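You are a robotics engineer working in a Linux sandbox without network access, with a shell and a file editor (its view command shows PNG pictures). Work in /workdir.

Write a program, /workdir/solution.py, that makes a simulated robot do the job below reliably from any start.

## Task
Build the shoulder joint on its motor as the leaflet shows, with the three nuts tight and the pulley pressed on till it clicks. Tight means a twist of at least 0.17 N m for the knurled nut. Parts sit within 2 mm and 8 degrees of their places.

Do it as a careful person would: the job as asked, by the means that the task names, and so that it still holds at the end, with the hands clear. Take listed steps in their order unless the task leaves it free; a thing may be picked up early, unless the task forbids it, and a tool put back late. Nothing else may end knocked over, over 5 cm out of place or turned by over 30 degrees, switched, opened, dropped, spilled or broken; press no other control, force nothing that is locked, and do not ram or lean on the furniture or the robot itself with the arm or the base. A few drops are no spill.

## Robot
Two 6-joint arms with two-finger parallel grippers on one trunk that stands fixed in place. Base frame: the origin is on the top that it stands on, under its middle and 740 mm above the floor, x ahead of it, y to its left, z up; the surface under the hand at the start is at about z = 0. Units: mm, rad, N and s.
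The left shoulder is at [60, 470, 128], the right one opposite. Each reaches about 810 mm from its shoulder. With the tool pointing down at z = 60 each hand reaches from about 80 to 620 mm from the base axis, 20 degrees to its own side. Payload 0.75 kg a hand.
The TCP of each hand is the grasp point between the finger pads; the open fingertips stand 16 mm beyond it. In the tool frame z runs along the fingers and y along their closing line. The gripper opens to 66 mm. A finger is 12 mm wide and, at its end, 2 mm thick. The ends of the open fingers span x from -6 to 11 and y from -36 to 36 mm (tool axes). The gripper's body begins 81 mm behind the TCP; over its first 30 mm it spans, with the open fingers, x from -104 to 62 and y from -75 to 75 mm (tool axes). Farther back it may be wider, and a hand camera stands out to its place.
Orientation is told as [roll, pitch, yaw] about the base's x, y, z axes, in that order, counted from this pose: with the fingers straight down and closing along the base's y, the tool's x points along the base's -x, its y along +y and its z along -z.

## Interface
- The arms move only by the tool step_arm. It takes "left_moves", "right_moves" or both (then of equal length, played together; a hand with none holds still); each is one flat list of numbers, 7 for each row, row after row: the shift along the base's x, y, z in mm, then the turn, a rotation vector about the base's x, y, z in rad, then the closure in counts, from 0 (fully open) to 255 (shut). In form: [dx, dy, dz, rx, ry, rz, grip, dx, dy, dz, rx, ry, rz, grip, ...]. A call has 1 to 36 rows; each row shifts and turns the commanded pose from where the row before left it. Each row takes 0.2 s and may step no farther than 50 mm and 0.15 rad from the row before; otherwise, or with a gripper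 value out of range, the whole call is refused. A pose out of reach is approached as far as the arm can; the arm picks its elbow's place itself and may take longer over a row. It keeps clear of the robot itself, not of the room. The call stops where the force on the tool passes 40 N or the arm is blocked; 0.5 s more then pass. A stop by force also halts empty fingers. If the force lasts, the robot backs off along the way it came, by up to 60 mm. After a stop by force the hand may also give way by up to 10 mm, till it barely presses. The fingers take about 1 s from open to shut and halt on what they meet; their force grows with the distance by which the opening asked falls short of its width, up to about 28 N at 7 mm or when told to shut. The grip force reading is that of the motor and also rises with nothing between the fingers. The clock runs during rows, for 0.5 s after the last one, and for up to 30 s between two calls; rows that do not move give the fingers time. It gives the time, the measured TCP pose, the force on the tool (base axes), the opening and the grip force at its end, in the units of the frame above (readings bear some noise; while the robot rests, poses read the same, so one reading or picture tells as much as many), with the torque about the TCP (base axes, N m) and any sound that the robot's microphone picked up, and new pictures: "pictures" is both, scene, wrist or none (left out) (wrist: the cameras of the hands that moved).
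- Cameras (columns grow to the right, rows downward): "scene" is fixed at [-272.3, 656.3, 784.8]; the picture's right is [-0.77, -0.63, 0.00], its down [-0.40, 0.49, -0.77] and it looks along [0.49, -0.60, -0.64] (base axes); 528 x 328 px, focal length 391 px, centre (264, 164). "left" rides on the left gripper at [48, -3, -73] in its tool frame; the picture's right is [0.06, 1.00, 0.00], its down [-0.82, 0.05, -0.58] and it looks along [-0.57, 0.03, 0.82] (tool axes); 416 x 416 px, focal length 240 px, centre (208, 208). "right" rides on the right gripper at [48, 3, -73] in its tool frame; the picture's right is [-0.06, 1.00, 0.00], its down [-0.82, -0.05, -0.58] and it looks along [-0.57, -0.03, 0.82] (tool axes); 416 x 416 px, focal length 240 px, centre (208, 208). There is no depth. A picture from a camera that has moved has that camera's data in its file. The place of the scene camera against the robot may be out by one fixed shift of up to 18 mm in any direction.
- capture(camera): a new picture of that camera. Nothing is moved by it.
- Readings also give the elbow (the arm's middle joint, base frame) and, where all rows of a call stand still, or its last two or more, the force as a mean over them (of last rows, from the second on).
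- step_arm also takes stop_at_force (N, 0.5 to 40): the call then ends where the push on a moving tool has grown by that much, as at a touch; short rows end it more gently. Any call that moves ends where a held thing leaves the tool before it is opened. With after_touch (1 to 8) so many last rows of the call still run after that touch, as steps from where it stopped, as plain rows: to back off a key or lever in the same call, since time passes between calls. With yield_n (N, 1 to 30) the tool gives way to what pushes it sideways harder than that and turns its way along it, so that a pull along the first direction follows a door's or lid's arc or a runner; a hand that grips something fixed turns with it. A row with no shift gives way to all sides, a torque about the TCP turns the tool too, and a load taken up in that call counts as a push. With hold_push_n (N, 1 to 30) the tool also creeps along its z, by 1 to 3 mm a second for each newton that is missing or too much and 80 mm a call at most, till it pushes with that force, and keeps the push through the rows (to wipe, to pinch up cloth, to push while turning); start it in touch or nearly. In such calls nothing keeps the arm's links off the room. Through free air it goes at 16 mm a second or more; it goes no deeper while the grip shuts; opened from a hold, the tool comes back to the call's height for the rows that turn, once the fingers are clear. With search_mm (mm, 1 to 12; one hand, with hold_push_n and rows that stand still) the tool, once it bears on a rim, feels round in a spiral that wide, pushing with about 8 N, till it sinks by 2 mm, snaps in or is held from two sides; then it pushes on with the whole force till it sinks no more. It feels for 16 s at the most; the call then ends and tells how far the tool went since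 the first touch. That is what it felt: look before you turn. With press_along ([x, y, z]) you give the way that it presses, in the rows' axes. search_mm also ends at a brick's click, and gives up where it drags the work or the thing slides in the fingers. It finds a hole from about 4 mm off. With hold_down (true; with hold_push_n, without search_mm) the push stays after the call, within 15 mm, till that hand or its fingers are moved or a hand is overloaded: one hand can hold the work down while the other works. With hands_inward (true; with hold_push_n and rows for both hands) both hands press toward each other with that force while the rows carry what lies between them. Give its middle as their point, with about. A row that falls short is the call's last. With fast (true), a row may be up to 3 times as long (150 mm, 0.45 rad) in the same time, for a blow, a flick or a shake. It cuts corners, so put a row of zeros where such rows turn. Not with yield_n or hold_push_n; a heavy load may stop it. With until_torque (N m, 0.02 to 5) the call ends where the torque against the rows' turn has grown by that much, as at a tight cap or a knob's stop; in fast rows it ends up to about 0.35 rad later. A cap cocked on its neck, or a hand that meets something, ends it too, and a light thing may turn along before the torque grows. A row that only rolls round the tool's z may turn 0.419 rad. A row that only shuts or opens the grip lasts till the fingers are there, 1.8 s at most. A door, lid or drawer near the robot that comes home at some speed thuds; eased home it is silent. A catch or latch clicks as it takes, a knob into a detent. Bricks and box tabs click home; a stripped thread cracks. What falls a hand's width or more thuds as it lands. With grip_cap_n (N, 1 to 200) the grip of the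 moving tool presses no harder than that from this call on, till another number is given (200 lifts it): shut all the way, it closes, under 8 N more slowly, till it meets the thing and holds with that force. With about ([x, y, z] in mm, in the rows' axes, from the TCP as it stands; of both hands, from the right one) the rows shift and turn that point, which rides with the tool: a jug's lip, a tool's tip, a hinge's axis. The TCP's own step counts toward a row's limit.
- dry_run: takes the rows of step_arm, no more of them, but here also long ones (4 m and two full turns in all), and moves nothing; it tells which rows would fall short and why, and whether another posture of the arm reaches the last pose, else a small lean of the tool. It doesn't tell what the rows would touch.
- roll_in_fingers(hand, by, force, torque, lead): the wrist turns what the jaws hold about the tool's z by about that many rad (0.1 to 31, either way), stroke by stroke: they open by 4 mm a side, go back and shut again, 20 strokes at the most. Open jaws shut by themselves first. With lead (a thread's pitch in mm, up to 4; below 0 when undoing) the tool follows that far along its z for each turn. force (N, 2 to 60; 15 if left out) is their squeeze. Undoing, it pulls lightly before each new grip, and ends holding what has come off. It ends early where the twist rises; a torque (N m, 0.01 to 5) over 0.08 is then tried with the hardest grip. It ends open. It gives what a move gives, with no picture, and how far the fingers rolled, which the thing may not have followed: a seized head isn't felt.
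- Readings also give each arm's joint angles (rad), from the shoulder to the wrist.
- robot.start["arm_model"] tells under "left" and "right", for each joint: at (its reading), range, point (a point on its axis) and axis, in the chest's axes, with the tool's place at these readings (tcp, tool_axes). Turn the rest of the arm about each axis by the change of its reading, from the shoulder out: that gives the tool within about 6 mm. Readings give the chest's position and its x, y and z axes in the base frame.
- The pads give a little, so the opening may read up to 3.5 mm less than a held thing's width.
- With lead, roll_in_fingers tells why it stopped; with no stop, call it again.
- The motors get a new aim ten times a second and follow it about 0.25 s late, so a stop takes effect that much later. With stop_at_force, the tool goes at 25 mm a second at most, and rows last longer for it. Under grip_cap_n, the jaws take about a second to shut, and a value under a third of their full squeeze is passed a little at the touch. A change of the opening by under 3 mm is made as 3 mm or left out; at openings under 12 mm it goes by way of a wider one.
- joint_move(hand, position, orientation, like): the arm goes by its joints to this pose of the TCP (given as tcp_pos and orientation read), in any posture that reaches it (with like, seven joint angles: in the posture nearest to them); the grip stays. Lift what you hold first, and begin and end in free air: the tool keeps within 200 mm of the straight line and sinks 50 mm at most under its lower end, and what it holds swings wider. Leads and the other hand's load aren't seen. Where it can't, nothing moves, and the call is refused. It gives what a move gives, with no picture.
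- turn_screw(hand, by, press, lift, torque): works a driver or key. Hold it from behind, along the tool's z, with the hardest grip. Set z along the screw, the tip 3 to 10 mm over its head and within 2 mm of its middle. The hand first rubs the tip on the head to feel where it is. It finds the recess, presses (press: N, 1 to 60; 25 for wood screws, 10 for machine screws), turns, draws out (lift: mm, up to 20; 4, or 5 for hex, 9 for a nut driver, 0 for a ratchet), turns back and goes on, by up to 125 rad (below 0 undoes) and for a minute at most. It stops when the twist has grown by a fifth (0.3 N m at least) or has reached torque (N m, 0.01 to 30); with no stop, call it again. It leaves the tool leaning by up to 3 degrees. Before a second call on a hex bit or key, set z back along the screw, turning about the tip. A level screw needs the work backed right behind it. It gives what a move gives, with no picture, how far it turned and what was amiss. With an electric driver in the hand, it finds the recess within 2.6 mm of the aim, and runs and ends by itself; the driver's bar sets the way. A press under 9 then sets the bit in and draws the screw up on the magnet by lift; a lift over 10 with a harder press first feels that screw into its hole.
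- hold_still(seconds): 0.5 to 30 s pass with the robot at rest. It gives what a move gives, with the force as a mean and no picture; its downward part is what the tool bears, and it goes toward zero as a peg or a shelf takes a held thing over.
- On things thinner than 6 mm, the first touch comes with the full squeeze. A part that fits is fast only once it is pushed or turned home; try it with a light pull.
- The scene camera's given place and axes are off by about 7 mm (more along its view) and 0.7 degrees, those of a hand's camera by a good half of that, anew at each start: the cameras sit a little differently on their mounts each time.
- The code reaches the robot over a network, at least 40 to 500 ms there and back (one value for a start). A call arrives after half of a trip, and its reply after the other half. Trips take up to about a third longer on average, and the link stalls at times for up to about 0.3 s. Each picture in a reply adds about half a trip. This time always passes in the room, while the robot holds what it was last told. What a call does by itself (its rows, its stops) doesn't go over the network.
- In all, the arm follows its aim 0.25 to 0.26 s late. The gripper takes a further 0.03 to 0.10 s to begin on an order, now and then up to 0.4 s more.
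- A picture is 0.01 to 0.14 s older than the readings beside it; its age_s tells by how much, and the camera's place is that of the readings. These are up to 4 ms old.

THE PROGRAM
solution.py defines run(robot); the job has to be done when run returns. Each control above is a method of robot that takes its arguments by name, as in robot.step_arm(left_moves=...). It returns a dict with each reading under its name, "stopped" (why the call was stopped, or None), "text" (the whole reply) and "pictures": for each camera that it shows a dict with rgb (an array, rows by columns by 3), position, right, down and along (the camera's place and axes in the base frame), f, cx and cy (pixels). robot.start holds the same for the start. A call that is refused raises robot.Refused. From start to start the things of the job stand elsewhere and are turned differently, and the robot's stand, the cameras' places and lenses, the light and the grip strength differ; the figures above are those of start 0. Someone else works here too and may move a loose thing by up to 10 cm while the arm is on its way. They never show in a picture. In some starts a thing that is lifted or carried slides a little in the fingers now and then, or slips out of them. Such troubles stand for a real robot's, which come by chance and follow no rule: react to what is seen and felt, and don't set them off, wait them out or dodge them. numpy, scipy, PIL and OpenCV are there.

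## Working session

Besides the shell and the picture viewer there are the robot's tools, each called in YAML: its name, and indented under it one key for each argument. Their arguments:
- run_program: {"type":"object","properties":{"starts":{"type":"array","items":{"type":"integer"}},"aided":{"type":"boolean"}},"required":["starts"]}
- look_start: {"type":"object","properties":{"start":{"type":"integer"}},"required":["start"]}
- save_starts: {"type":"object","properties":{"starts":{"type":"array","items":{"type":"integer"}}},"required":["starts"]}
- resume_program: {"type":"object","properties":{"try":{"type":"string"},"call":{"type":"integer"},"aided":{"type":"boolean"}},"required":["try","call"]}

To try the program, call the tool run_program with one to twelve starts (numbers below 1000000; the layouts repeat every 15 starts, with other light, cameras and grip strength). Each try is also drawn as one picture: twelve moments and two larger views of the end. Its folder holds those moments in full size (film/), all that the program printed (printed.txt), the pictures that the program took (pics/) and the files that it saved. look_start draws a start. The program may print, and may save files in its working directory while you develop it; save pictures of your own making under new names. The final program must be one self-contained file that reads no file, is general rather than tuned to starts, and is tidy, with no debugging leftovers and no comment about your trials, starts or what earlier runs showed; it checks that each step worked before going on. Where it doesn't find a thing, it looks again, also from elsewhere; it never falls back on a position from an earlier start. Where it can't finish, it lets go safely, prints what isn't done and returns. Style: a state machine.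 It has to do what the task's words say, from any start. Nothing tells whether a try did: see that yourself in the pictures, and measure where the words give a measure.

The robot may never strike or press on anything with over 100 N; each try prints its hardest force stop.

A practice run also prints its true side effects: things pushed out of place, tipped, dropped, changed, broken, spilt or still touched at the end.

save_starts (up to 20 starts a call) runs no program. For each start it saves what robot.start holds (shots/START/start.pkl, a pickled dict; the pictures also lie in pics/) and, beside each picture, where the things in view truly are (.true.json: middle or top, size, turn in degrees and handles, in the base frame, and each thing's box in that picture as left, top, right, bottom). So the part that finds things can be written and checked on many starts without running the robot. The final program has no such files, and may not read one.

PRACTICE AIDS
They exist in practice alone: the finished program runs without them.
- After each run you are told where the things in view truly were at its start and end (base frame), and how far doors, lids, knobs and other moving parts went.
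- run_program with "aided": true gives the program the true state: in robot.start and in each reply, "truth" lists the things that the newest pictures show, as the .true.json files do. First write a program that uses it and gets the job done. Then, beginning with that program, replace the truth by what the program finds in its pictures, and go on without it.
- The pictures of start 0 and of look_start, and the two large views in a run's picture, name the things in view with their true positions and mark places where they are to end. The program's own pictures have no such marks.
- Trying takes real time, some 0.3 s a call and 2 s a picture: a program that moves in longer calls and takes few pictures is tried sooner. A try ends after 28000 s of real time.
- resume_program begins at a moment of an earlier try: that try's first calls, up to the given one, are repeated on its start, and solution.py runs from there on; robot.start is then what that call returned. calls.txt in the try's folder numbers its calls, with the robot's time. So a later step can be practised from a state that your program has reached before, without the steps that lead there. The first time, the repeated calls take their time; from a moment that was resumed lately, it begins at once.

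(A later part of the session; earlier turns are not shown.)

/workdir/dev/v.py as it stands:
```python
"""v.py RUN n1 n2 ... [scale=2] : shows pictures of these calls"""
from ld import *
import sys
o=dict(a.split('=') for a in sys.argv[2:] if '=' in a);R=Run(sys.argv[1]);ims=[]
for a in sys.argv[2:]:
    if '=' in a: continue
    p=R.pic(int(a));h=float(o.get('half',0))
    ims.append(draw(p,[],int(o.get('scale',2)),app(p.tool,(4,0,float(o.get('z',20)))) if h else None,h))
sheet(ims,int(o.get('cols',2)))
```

resume_program:
  try: "019_start7"
  call: 168
  aided: true

```text
start 7: the program ran to its end; ended at 642 s after 162 calls; force stops 1, the hardest at 47 N; side effects: none; picture: runs/022_start7/film.png
truly, at the start (base frame, mm): shoulder motor middle [188.0, 17.0, 43.0], turned -83.0 degrees; brass roller middle [28.0, 312.0, 19.0], turned -96.0 degrees; brass roller middle [23.0, 263.0, 19.0], turned -96.0 degrees; brass roller middle [18.0, 213.0, 19.0], turned -96.0 degrees; brass roller middle [12.0, 163.0, 19.0], turned -96.0 degrees; brass roller middle [78.0, 307.0, 19.0], turned -96.0 degrees; brass roller middle [73.0, 257.0, 19.0], turned -96.0 degrees; spacer sleeve middle [67.0, 208.0, 23.0], turned -96.0 degrees; spacer sleeve middle [62.0, 158.0, 23.0], turned -96.0 degrees; spacer sleeve middle [128.0, 302.0, 23.0], turned -96.0 degrees; nylon washer middle [112.0, 153.0, 17.0], turned -96.0 degrees; orange cam middle [321.0, 118.0, 5.0], turned -89.0 degrees; orange lobed disc middle [126.0, -114.0, 5.0], turned -99.0 degrees; blue cam middle [364.0, 61.0, 5.0], turned -70.0 degrees; blue lobed disc middle [112.0, -273.0, 5.0], turned -102.0 degrees; three-armed cover middle [325.0, -167.0, 9.0], turned -70.0 degrees
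truly, at the end (base frame, mm): shoulder motor middle [188.0, 18.0, 43.0], turned -81.0 degrees; brass roller middle [28.0, 313.0, 19.0], turned -96.0 degrees; brass roller middle [23.0, 264.0, 19.0], turned -96.0 degrees; brass roller middle [18.0, 214.0, 19.0], turned -96.0 degrees; brass roller middle [13.0, 164.0, 19.0], turned -96.0 degrees; brass roller middle [77.0, 308.0, 19.0], turned -96.0 degrees; brass roller middle [72.0, 259.0, 19.0], turned -96.0 degrees; spacer sleeve middle [233.0, 54.0, 59.0], turned -65.0 degrees; nylon washer middle [112.0, 154.0, 17.0], turned -96.0 degrees; orange cam middle [321.0, 118.0, 5.0], turned -89.0 degrees; orange lobed disc middle [126.0, -114.0, 5.0], turned -99.0 degrees; blue cam middle [364.0, 61.0, 5.0], turned -70.0 degrees; blue lobed disc middle [112.0, -273.0, 5.0], turned -102.0 degrees; output hub middle [188.0, 19.0, 74.0], turned -156.0 degrees; three-armed cover middle [191.0, 4.0, 82.0], turned -81.0 degrees; knurled nut middle [204.0, 156.0, 7.0], turned -104.0 degrees
press: the right arm stopped short (stopped in row 6 (right hand): the force on the tool passed its limit at 47 N (the readings are from after the stop); the commanded pose is now the measured one)
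Not done: pulley
done 6 real 673
```

```bash
cd /workdir/runs; cut -c1-250 022_start7/trace.txt | head -230
```

```text
168 CHOOSE nut t=0
168 PLAN_GRIP nut t=0
  169 choose kind=nut cost=7.79 at=[296.46 337.25 -0.17] roll=-0.36 lean=0.00
169 APPROACH nut t=0
  170 refit score=0.75 cnt=166 d=[-0.75 0.55 0.08 -0.00 0.00 -0.00] z=-0.09 paint=True
170 TAKE nut t=355.6
  172 refit score=0.73 cnt=168 d=[-0.34 -0.05 0.08 -0.00 0.01 -0.00] z=-0.01 paint=True
  175 take gap=23.70 force=28.80 off=[-0.03 -0.55 -0.40]
  176 held score=0.58 cnt=113 d=[-0.16 0.11 -0.08 0.10 0.19 -0.00] gap=23.70
176 CARRY nut t=364.7
  177 held score=0.83 cnt=113 d=[0.02 -0.05 -0.35 -0.20 0.41 -0.00] gap=23.70
  177 motor score=0.80 cnt=639 d=[-0.26 1.02 -0.21 -0.31 -0.14 0.14]
177 ALIGN nut t=370.7
  178 held score=0.78 cnt=113 d=[-0.11 -0.03 0.09 -0.15 0.11 0.00] gap=23.70
  178 motor score=0.80 cnt=512 d=[-0.45 0.72 -0.04 -0.33 -0.11 0.22]
  186 hover off=[-0.35 -0.38 1.68]
186 INSERT nut t=381.1
  187 sink off=[0.22 -0.41 -0.54] z=39.06 Fz=-0.10
187 TIGHTEN nut t=382.5
  188 start off=[0.13 -0.96 6.56] F=[-2.6, 9.5, -3.3] Tz=-0.01 gap=23.70 gf=28.90 q6=-0.02 t=383.50 motor=[([188.0, 16.0, 43.0], -83.0)]
  189 stroke twist=0.10 off=[1.14 -0.23 4.93] F=[-1.8, 3.7, -4.5] Tz=0.14 gap=23.70 gf=29.00 q6=-2.44 t=385.70 motor=[([188.0, 16.0, 43.0], -83.0)]
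  192 back off=[1.83 -2.86 4.65] F=[1.2, -5.4, -1.0] Tz=-0.10 gap=41.70 gf=0.10 q6=2.34 t=391.00 motor=[([188.0, 16.0, 43.0], -83.0)]
  192 motor score=0.72 cnt=937 d=[0.21 0.46 -0.09 -0.24 -0.07 0.04]
  192 check score=0.67 cnt=168 d=[0.22 -0.18 4.63 -0.65 1.00 -0.00] paint=True
  197 gripped off=[0.83 -0.65 1.23] F=[-1.3, 3.8, 0.6] Tz=0.07 gap=23.40 gf=28.90 q6=2.35 t=396.40 motor=[([188.0, 16.0, 43.0], -83.0)]
  198 stroke twist=0.15 off=[0.99 -0.10 0.81] F=[2.2, -10.5, 2.5] Tz=0.14 gap=23.40 gf=28.60 q6=-2.44 t=399.60 motor=[([188.0, 16.0, 43.0], -83.0)]
  201 back off=[0.74 -2.68 0.41] F=[-0.3, 2.2, -1.8] Tz=-0.09 gap=41.40 gf=0.00 q6=2.34 t=404.90 motor=[([188.0, 16.0, 43.0], -83.0)]
  201 motor score=0.73 cnt=908 d=[0.32 0.30 -0.06 -0.21 -0.06 0.09]
  201 check score=0.69 cnt=168 d=[0.30 -0.24 3.91 -0.51 0.88 -0.00] paint=True
  205 gripped off=[2.55 -1.70 0.67] F=[-1.2, 4.0, 0.4] Tz=0.14 gap=23.10 gf=28.80 q6=2.34 t=409.10 motor=[([188.0, 16.0, 43.0], -83.0)]
  206 stroke twist=0.08 off=[1.98 1.45 0.56] F=[2.9, -12.7, 3.2] Tz=0.14 gap=23.10 gf=28.90 q6=-2.44 t=412.30 motor=[([188.0, 16.0, 43.0], -83.0)]
  209 back off=[2.82 -0.59 1.07] F=[2.5, -9.1, 0.9] Tz=-0.10 gap=41.10 gf=0.20 q6=2.34 t=417.90 motor=[([188.0, 16.0, 43.0], -83.0)]
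  209 motor score=0.75 cnt=909 d=[0.48 0.48 0.03 -0.15 -0.15 0.01]
  209 check score=0.71 cnt=168 d=[0.62 -0.30 3.62 -0.48 0.39 -0.00] paint=True
  212 gripped off=[1.61 -1.02 1.58] F=[-1.2, 3.6, -0.7] Tz=0.05 gap=23.40 gf=29.20 q6=2.34 t=421.30 motor=[([188.0, 16.0, 43.0], -83.0)]
  213 stroke twist=0.11 off=[1.55 0.38 1.15] F=[1.5, -10.0, 1.6] Tz=0.13 gap=23.10 gf=29.00 q6=-2.44 t=424.50 motor=[([188.0, 16.0, 43.0], -83.0)]
  216 back off=[2.40 -1.82 2.28] F=[1.9, -8.3, 1.1] Tz=-0.10 gap=41.10 gf=0.10 q6=2.35 t=429.70 motor=[([188.0, 16.0, 43.0], -83.0)]
  216 motor score=0.73 cnt=912 d=[0.35 0.35 -0.02 -0.19 -0.11 0.08]
  216 check score=0.72 cnt=169 d=[0.63 -0.32 2.94 -0.84 0.38 -0.00] paint=True
  221 gripped off=[3.34 -2.27 1.80] F=[-0.6, 0.3, -0.2] Tz=0.02 gap=23.40 gf=28.90 q6=2.35 t=435.10 motor=[([188.0, 16.0, 43.0], -83.0)]
  222 stroke twist=0.10 off=[2.91 1.78 1.19] F=[2.6, -7.8, -0.1] Tz=0.17 gap=23.10 gf=28.60 q6=-2.45 t=438.40 motor=[([188.0, 16.0, 43.0], -83.0)]
  225 back off=[4.27 -0.68 4.13] F=[2.8, -6.8, 1.3] Tz=-0.08 gap=41.10 gf=0.00 q6=2.35 t=443.60 motor=[([188.0, 16.0, 43.0], -83.0)]
  225 motor score=0.73 cnt=925 d=[0.40 0.42 0.05 -0.18 -0.14 0.14]
  225 check score=0.69 cnt=168 d=[0.48 -0.30 2.01 -0.68 0.40 -0.00] paint=True
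  231 gripped off=[2.34 -1.82 0.80] F=[0.6, -3.9, -0.3] Tz=0.02 gap=23.40 gf=29.30 q6=2.35 t=450.00 motor=[([188.0, 16.0, 43.0], -83.0)]
  232 stroke twist=0.06 off=[2.26 1.09 0.57] F=[3.2, -9.2, 1.8] Tz=0.11 gap=23.10 gf=29.00 q6=-2.45 t=453.40 motor=[([188.0, 16.0, 43.0], -83.0)]
  235 back off=[1.63 -1.14 0.79] F=[-1.8, 4.2, -0.8] Tz=-0.09 gap=41.10 gf=0.00 q6=2.33 t=458.70 motor=[([188.0, 16.0, 43.0], -83.0)]
  235 motor score=0.74 cnt=904 d=[0.35 0.46 0.22 -0.21 -0.09 0.02]
  235 check score=0.69 cnt=168 d=[0.38 -0.07 0.87 -0.05 0.23 -0.00] paint=True
  237 gripped off=[1.77 -1.08 0.80] F=[0.6, -0.5, 0.1] Tz=0.02 gap=23.70 gf=29.00 q6=2.33 t=460.90 motor=[([188.0, 16.0, 43.0], -83.0)]
  238 stroke twist=0.12 off=[1.63 0.48 0.66] F=[-1.4, 6.2, 0.4] Tz=0.16 gap=23.10 gf=29.10 q6=-2.45 t=464.10 motor=[([188.0, 16.0, 43.0], -83.0)]
  241 back off=[2.04 -1.67 0.70] F=[2.0, -9.9, 1.5] Tz=-0.09 gap=41.10 gf=0.10 q6=2.33 t=469.50 motor=[([188.0, 16.0, 43.0], -83.0)]
  241 motor score=0.73 cnt=906 d=[0.29 0.42 0.10 -0.23 -0.13 0.05]
  241 check score=0.69 cnt=168 d=[0.41 0.02 0.12 -0.08 0.20 -0.00] paint=True
  243 gripped off=[2.30 -1.74 -0.28] F=[0.9, -7.0, -0.1] Tz=0.11 gap=23.40 gf=29.20 q6=2.34 t=471.90 motor=[([188.0, 16.0, 43.0], -83.0)]
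  245 stroke twist=0.12 off=[0.58 1.37 -0.45] F=[1.0, -4.3, -0.4] Tz=0.14 gap=23.10 gf=29.10 q6=-1.65 t=484.50 motor=[([188.0, 16.0, 43.0], -83.0)]
  248 back off=[2.44 -0.75 -0.70] F=[-0.1, 0.8, 0.2] Tz=-0.10 gap=41.10 gf=0.10 q6=2.33 t=489.50 motor=[([188.0, 16.0, 43.0], -83.0)]
  248 motor score=0.74 cnt=897 d=[0.34 0.47 -0.12 -0.18 -0.13 0.04]
  248 check score=0.68 cnt=168 d=[0.34 -0.02 -0.48 -0.06 0.22 -0.00] paint=True
  251 gripped off=[2.30 -1.46 1.52] F=[-1.0, 4.7, -0.3] Tz=0.02 gap=24.00 gf=29.20 q6=2.33 t=492.90 motor=[([188.0, 16.0, 43.0], -83.0)]
  253 stroke twist=0.11 off=[0.76 0.87 1.06] F=[0.7, -4.4, 0.7] Tz=0.20 gap=24.00 gf=29.30 q6=-1.65 t=507.90 motor=[([188.0, 16.0, 43.0], -83.0)]
  256 back off=[1.87 -1.17 -0.60] F=[2.4, -9.2, 2.1] Tz=-0.11 gap=42.00 gf=0.00 q6=2.33 t=512.80 motor=[([188.0, 16.0, 43.0], -83.0)]
  256 motor score=0.73 cnt=909 d=[0.23 0.46 0.36 -0.23 -0.09 -0.02]
  256 check score=0.69 cnt=168 d=[0.36 -0.05 -1.11 -0.05 0.21 -0.00] paint=True
  259 gripped off=[2.17 -1.32 1.43] F=[-2.5, 6.0, 0.3] Tz=0.04 gap=23.40 gf=29.50 q6=2.33 t=516.20 motor=[([188.0, 16.0, 43.0], -83.0)]
    260 step_arm says: stopped in row 3 (left hand): the torque grew by the amount asked; the commanded pose is now the measured one
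  260 stop off=[3.04 -2.20 1.55] F=[1.8, -5.9, 2.8] Tz=-0.32 gap=23.40 gf=29.00 q6=2.27 t=517.20 motor=[([188.0, 16.0, 43.0], -83.0)]
  261 seen off=[3.01 -2.17 1.54] F=[2.6, -7.3, 2.8] Tz=-0.18 gap=23.10 gf=29.30 q6=2.27 t=518.00 motor=[([188.0, 16.0, 43.0], -83.0)]
  262 slow twist=0.21 off=[3.01 -2.17 1.54] F=[1.3, -4.9, 2.4] Tz=0.17 gap=23.10 gf=29.00 q6=2.27 t=519.10 motor=[([188.0, 16.0, 43.0], -83.0)]
  263 slow twist=0.19 off=[3.09 -2.31 1.54] F=[2.4, -9.9, 3.4] Tz=0.26 gap=23.10 gf=28.80 q6=2.25 t=520.10 motor=[([188.0, 16.0, 43.0], -83.0)]
  264 slow twist=0.26 off=[3.10 -2.32 1.54] F=[0.6, -3.0, -0.2] Tz=0.26 gap=23.10 gf=28.90 q6=2.25 t=521.20 motor=[([188.0, 16.0, 43.0], -83.0)]
  265 slow twist=0.22 off=[3.12 -2.33 1.55] F=[-3.0, 9.9, 0.2] Tz=0.31 gap=23.10 gf=28.90 q6=2.23 t=522.20 motor=[([188.0, 16.0, 43.0], -83.0)]
  266 slow twist=0.20 off=[2.96 -2.38 1.55] F=[-3.1, 9.6, 0.8] Tz=0.26 gap=23.40 gf=29.00 q6=2.21 t=523.20 motor=[([188.0, 16.0, 43.0], -83.0)]
  267 slow twist=0.15 off=[3.06 -2.41 1.55] F=[0.5, -3.6, 2.6] Tz=0.28 gap=23.40 gf=29.30 q6=2.19 t=524.20 motor=[([188.0, 16.0, 43.0], -83.0)]
  268 slow twist=0.25 off=[3.05 -2.41 1.55] F=[-1.9, 3.2, -0.2] Tz=0.27 gap=23.40 gf=29.20 q6=2.19 t=525.40 motor=[([188.0, 16.0, 43.0], -83.0)]
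  269 slow twist=0.28 off=[3.05 -2.50 1.55] F=[1.5, -5.1, 1.5] Tz=0.32 gap=23.40 gf=29.20 q6=2.17 t=526.40 motor=[([188.0, 16.0, 43.0], -83.0)]
  270 slow twist=0.21 off=[3.13 -2.56 1.55] F=[2.2, -8.3, 4.0] Tz=0.37 gap=23.40 gf=29.70 q6=2.15 t=527.40 motor=[([188.0, 16.0, 43.0], -83.0)]
  271 slow twist=0.20 off=[2.99 -2.55 1.55] F=[-2.4, 6.5, -0.2] Tz=0.36 gap=23.40 gf=29.30 q6=2.14 t=528.50 motor=[([188.0, 16.0, 43.0], -83.0)]
  272 slow twist=0.15 off=[2.96 -2.71 1.55] F=[2.2, -7.2, 3.7] Tz=0.29 gap=23.40 gf=29.70 q6=2.12 t=529.50 motor=[([188.0, 16.0, 43.0], -83.0)]
  273 slow twist=0.26 off=[2.99 -2.74 1.56] F=[0.7, -4.9, 1.9] Tz=0.29 gap=23.40 gf=28.60 q6=2.11 t=530.50 motor=[([188.0, 16.0, 43.0], -83.0)]
  274 slow twist=0.21 off=[3.05 -2.85 1.56] F=[0.5, -6.8, 1.7] Tz=0.37 gap=23.40 gf=28.80 q6=2.09 t=531.50 motor=[([188.0, 16.0, 43.0], -83.0)]
  275 slow twist=0.22 off=[3.12 -2.97 1.55] F=[-1.4, 2.2, 0.3] Tz=0.32 gap=23.40 gf=29.70 q6=2.08 t=532.50 motor=[([188.0, 16.0, 43.0], -83.0)]
  276 slow twist=0.25 off=[3.10 -2.98 1.55] F=[0.8, -3.9, 1.6] Tz=0.27 gap=23.40 gf=29.90 q6=2.07 t=533.50 motor=[([188.0, 16.0, 43.0], -83.0)]
  277 slow twist=0.25 off=[3.29 -3.09 1.45] F=[-3.8, 7.5, 0.1] Tz=0.33 gap=23.40 gf=29.20 q6=2.05 t=534.60 motor=[([188.0, 16.0, 43.0], -83.0)]
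  278 slow twist=0.23 off=[3.27 -3.15 1.56] F=[-3.5, 9.3, -0.5] Tz=0.32 gap=23.40 gf=28.80 q6=2.03 t=535.60 motor=[([188.0, 16.0, 43.0], -83.0)]
  279 slow twist=0.18 off=[3.35 -3.30 1.56] F=[0.9, -6.7, 3.5] Tz=0.31 gap=23.70 gf=29.20 q6=2.01 t=536.60 motor=[([188.0, 16.0, 43.0], -83.0)]
  280 slow twist=0.17 off=[3.37 -3.54 1.55] F=[-1.5, -0.3, 0.1] Tz=0.33 gap=23.70 gf=29.30 q6=2.00 t=537.70 motor=[([188.0, 16.0, 43.0], -83.0)]
  281 slow twist=0.23 off=[3.36 -3.54 1.55] F=[-0.9, -0.6, 0.4] Tz=0.36 gap=23.70 gf=28.90 q6=1.99 t=538.70 motor=[([188.0, 16.0, 43.0], -83.0)]
  282 slow twist=0.21 off=[3.46 -3.77 1.56] F=[-0.7, -0.8, 1.1] Tz=0.28 gap=23.70 gf=29.20 q6=1.97 t=539.70 motor=[([188.0, 16.0, 43.0], -83.0)]
  283 slow twist=0.20 off=[3.33 -3.77 1.76] F=[-0.8, -0.5, 0.3] Tz=0.31 gap=23.70 gf=28.80 q6=1.95 t=540.80 motor=[([188.0, 16.0, 43.0], -83.0)]
  284 slow twist=0.11 off=[3.30 -4.10 1.75] F=[-3.8, 10.8, -0.1] Tz=0.09 gap=23.40 gf=29.30 q6=1.93 t=541.80 motor=[([188.0, 16.0, 43.0], -83.0)]
  285 slow twist=0.04 off=[3.65 -4.62 1.65] F=[3.2, -10.0, 5.4] Tz=0.08 gap=23.40 gf=28.90 q6=1.91 t=542.80 motor=[([188.0, 16.0, 43.0], -83.0)]
  286 unwind twist=0.05 off=[3.67 -4.64 1.66] F=[1.9, -6.5, 2.9] Tz=-0.11 gap=23.40 gf=28.80 q6=1.91 t=543.90 motor=[([188.0, 16.0, 43.0], -83.0)]
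  287 unwind twist=0.01 off=[3.81 -4.71 1.66] F=[2.7, -10.9, 5.2] Tz=-0.18 gap=23.40 gf=28.60 q6=1.92 t=544.90 motor=[([188.0, 16.0, 43.0], -83.0)]
  288 unwind twist=0.06 off=[3.82 -4.70 1.66] F=[0.5, -5.4, 0.5] Tz=-0.21 gap=23.10 gf=28.80 q6=1.93 t=545.90 motor=[([188.0, 16.0, 43.0], -83.0)]
  289 until off=[3.44 -8.48 1.98] F=[-1.8, 1.0, 0.0] Tz=0.21 gap=22.20 gf=29.00 q6=1.65 t=553.50 motor=[([188.0, 16.0, 43.0], -83.0)]
  293 relocate score=0.71
293 NEXT_PART pulley t=561.8
294 CHOOSE pulley t=568.1
294 PLAN_GRIP pulley t=568.1
  295 choose kind=pulley cost=61.28 at=[349.98 -314.50 -0.33] roll=2.12 lean=0.00
295 APPROACH pulley t=568.1
  296 refit score=0.79 cnt=227 d=[-0.23 -0.92 -0.22 -0.01 -0.02 0.00] z=-0.56 paint=True
296 TAKE pulley t=576.0
  298 refit score=0.70 cnt=231 d=[0.07 -0.14 -0.30 -0.00 0.00 -0.00] z=-0.86 paint=True
  303 take gap=38.10 force=29.20 off=[0.20 -0.46 0.36]
  304 held score=0.75 cnt=179 d=[0.57 -0.14 -0.60 -0.61 -1.54 -0.00] gap=38.10
304 CARRY pulley t=587.2
  305 held score=0.70 cnt=177 d=[-0.03 -0.02 -0.18 0.42 -1.85 -0.00] gap=38.10
  305 motor score=0.68 cnt=845 d=[0.28 0.35 0.15 -0.08 -0.29 -0.18]
305 ALIGN pulley t=593.7
  306 held score=0.77 cnt=177 d=[0.32 0.08 -0.45 0.43 -0.89 0.00] gap=38.10
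  306 motor score=0.68 cnt=848 d=[0.05 0.48 0.17 -0.17 -0.24 -0.08]
  314 hover off=[0.28 -0.18 2.98]
314 INSERT pulley t=603.5
  315 sink off=[-0.59 0.21 0.68] z=56.18 Fz=-1.80
315 PRESS pulley t=604.9
  316 before off=[-0.69 0.22 8.08] F=[-3.4, -11.5, -2.1] Tz=-0.12 gap=38.10 gf=29.30 q6=0.02 t=605.70 motor=[([188.0, 16.0, 43.0], -83.0)]
  317 push force=3 tilt=5.69 mean=[-0.92, -2.39, 1.43] off=[-1.00 0.13 4.77] F=[-1.0, -2.9, 1.1] Tz=-0.01 gap=38.10 gf=29.40 q6=0.02 t=607.80 motor=[([188.0, 16.0, 43.0], -83.0)]
  318 push force=6 tilt=5.75 mean=[1.07, 1.4, 9.12] off=[-1.24 0.46 1.47] F=[0.7, 1.8, 9.1] Tz=0.03 gap=38.10 gf=28.70 q6=0.02 t=609.90 motor=[([188.0, 16.0, 43.0], -83.0)]
  319 push force=10 tilt=5.75 mean=[-0.52, -1.27, 13.76] off=[-1.16 0.25 0.47] F=[0.0, -0.5, 13.7] Tz=-0.01 gap=38.10 gf=28.90 q6=0.02 t=611.90 motor=[([188.0, 16.0, 43.0], -83.0)]
    320 step_arm says: heard: snap
  320 push force=14 tilt=5.57 mean=[-0.94, -4.16, 20.21] off=[-1.52 0.21 -0.43] F=[-1.1, -3.8, 20.7] Tz=-0.04 gap=38.10 gf=28.60 q6=0.02 t=614.00 motor=[([188.0, 16.0, 43.0], -83.0)]
  321 push force=18 tilt=5.57 mean=[-2.4, -8.7, 26.18] off=[-1.34 0.08 -0.53] F=[-3.1, -8.8, 26.0] Tz=0.04 gap=38.10 gf=29.00 q6=0.02 t=616.10 motor=[([188.0, 16.0, 43.0], -83.0)]
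  322 push force=22 tilt=5.57 mean=[-2.47, -9.48, 30.36] off=[-1.54 0.11 -0.63] F=[-2.8, -9.6, 30.1] Tz=0.00 gap=38.10 gf=29.00 q6=0.02 t=618.30 motor=[([188.0, 16.0, 43.0], -83.0)]
  323 push force=26 tilt=5.97 mean=[-0.14, -0.98, 22.02] off=[-5.00 1.65 -18.13] F=[1.5, 1.5, 22.4] Tz=-0.03 gap=35.10 gf=29.00 q6=0.02 t=620.90 motor=[([188.0, 16.0, 43.0], -83.0)]
    324 step_arm says: stopped in row 6 (right hand): the force on the tool passed its limit at 47 N (the readings are from after the stop); the commanded pose is now the measured one
  324 TROUBLE why=the right arm stopped short (stopped in row 6 (right hand): the force on the tool passed its limit at 47 N (the readings are from after the stop); the commanded pose is now the measured one)
324 GIVE_UP pulley t=622.7
    325 step_arm says: heard: pop
329 FINISH pulley t=635.9
330 REPORT pulley t=641.8
```

```bash
cd /workdir/dev; python3 v.py 022_start7 261 296 298 304 306 316 320 323 scale=2 half=130 cols=4 z=10
```

```text
(no output)
```

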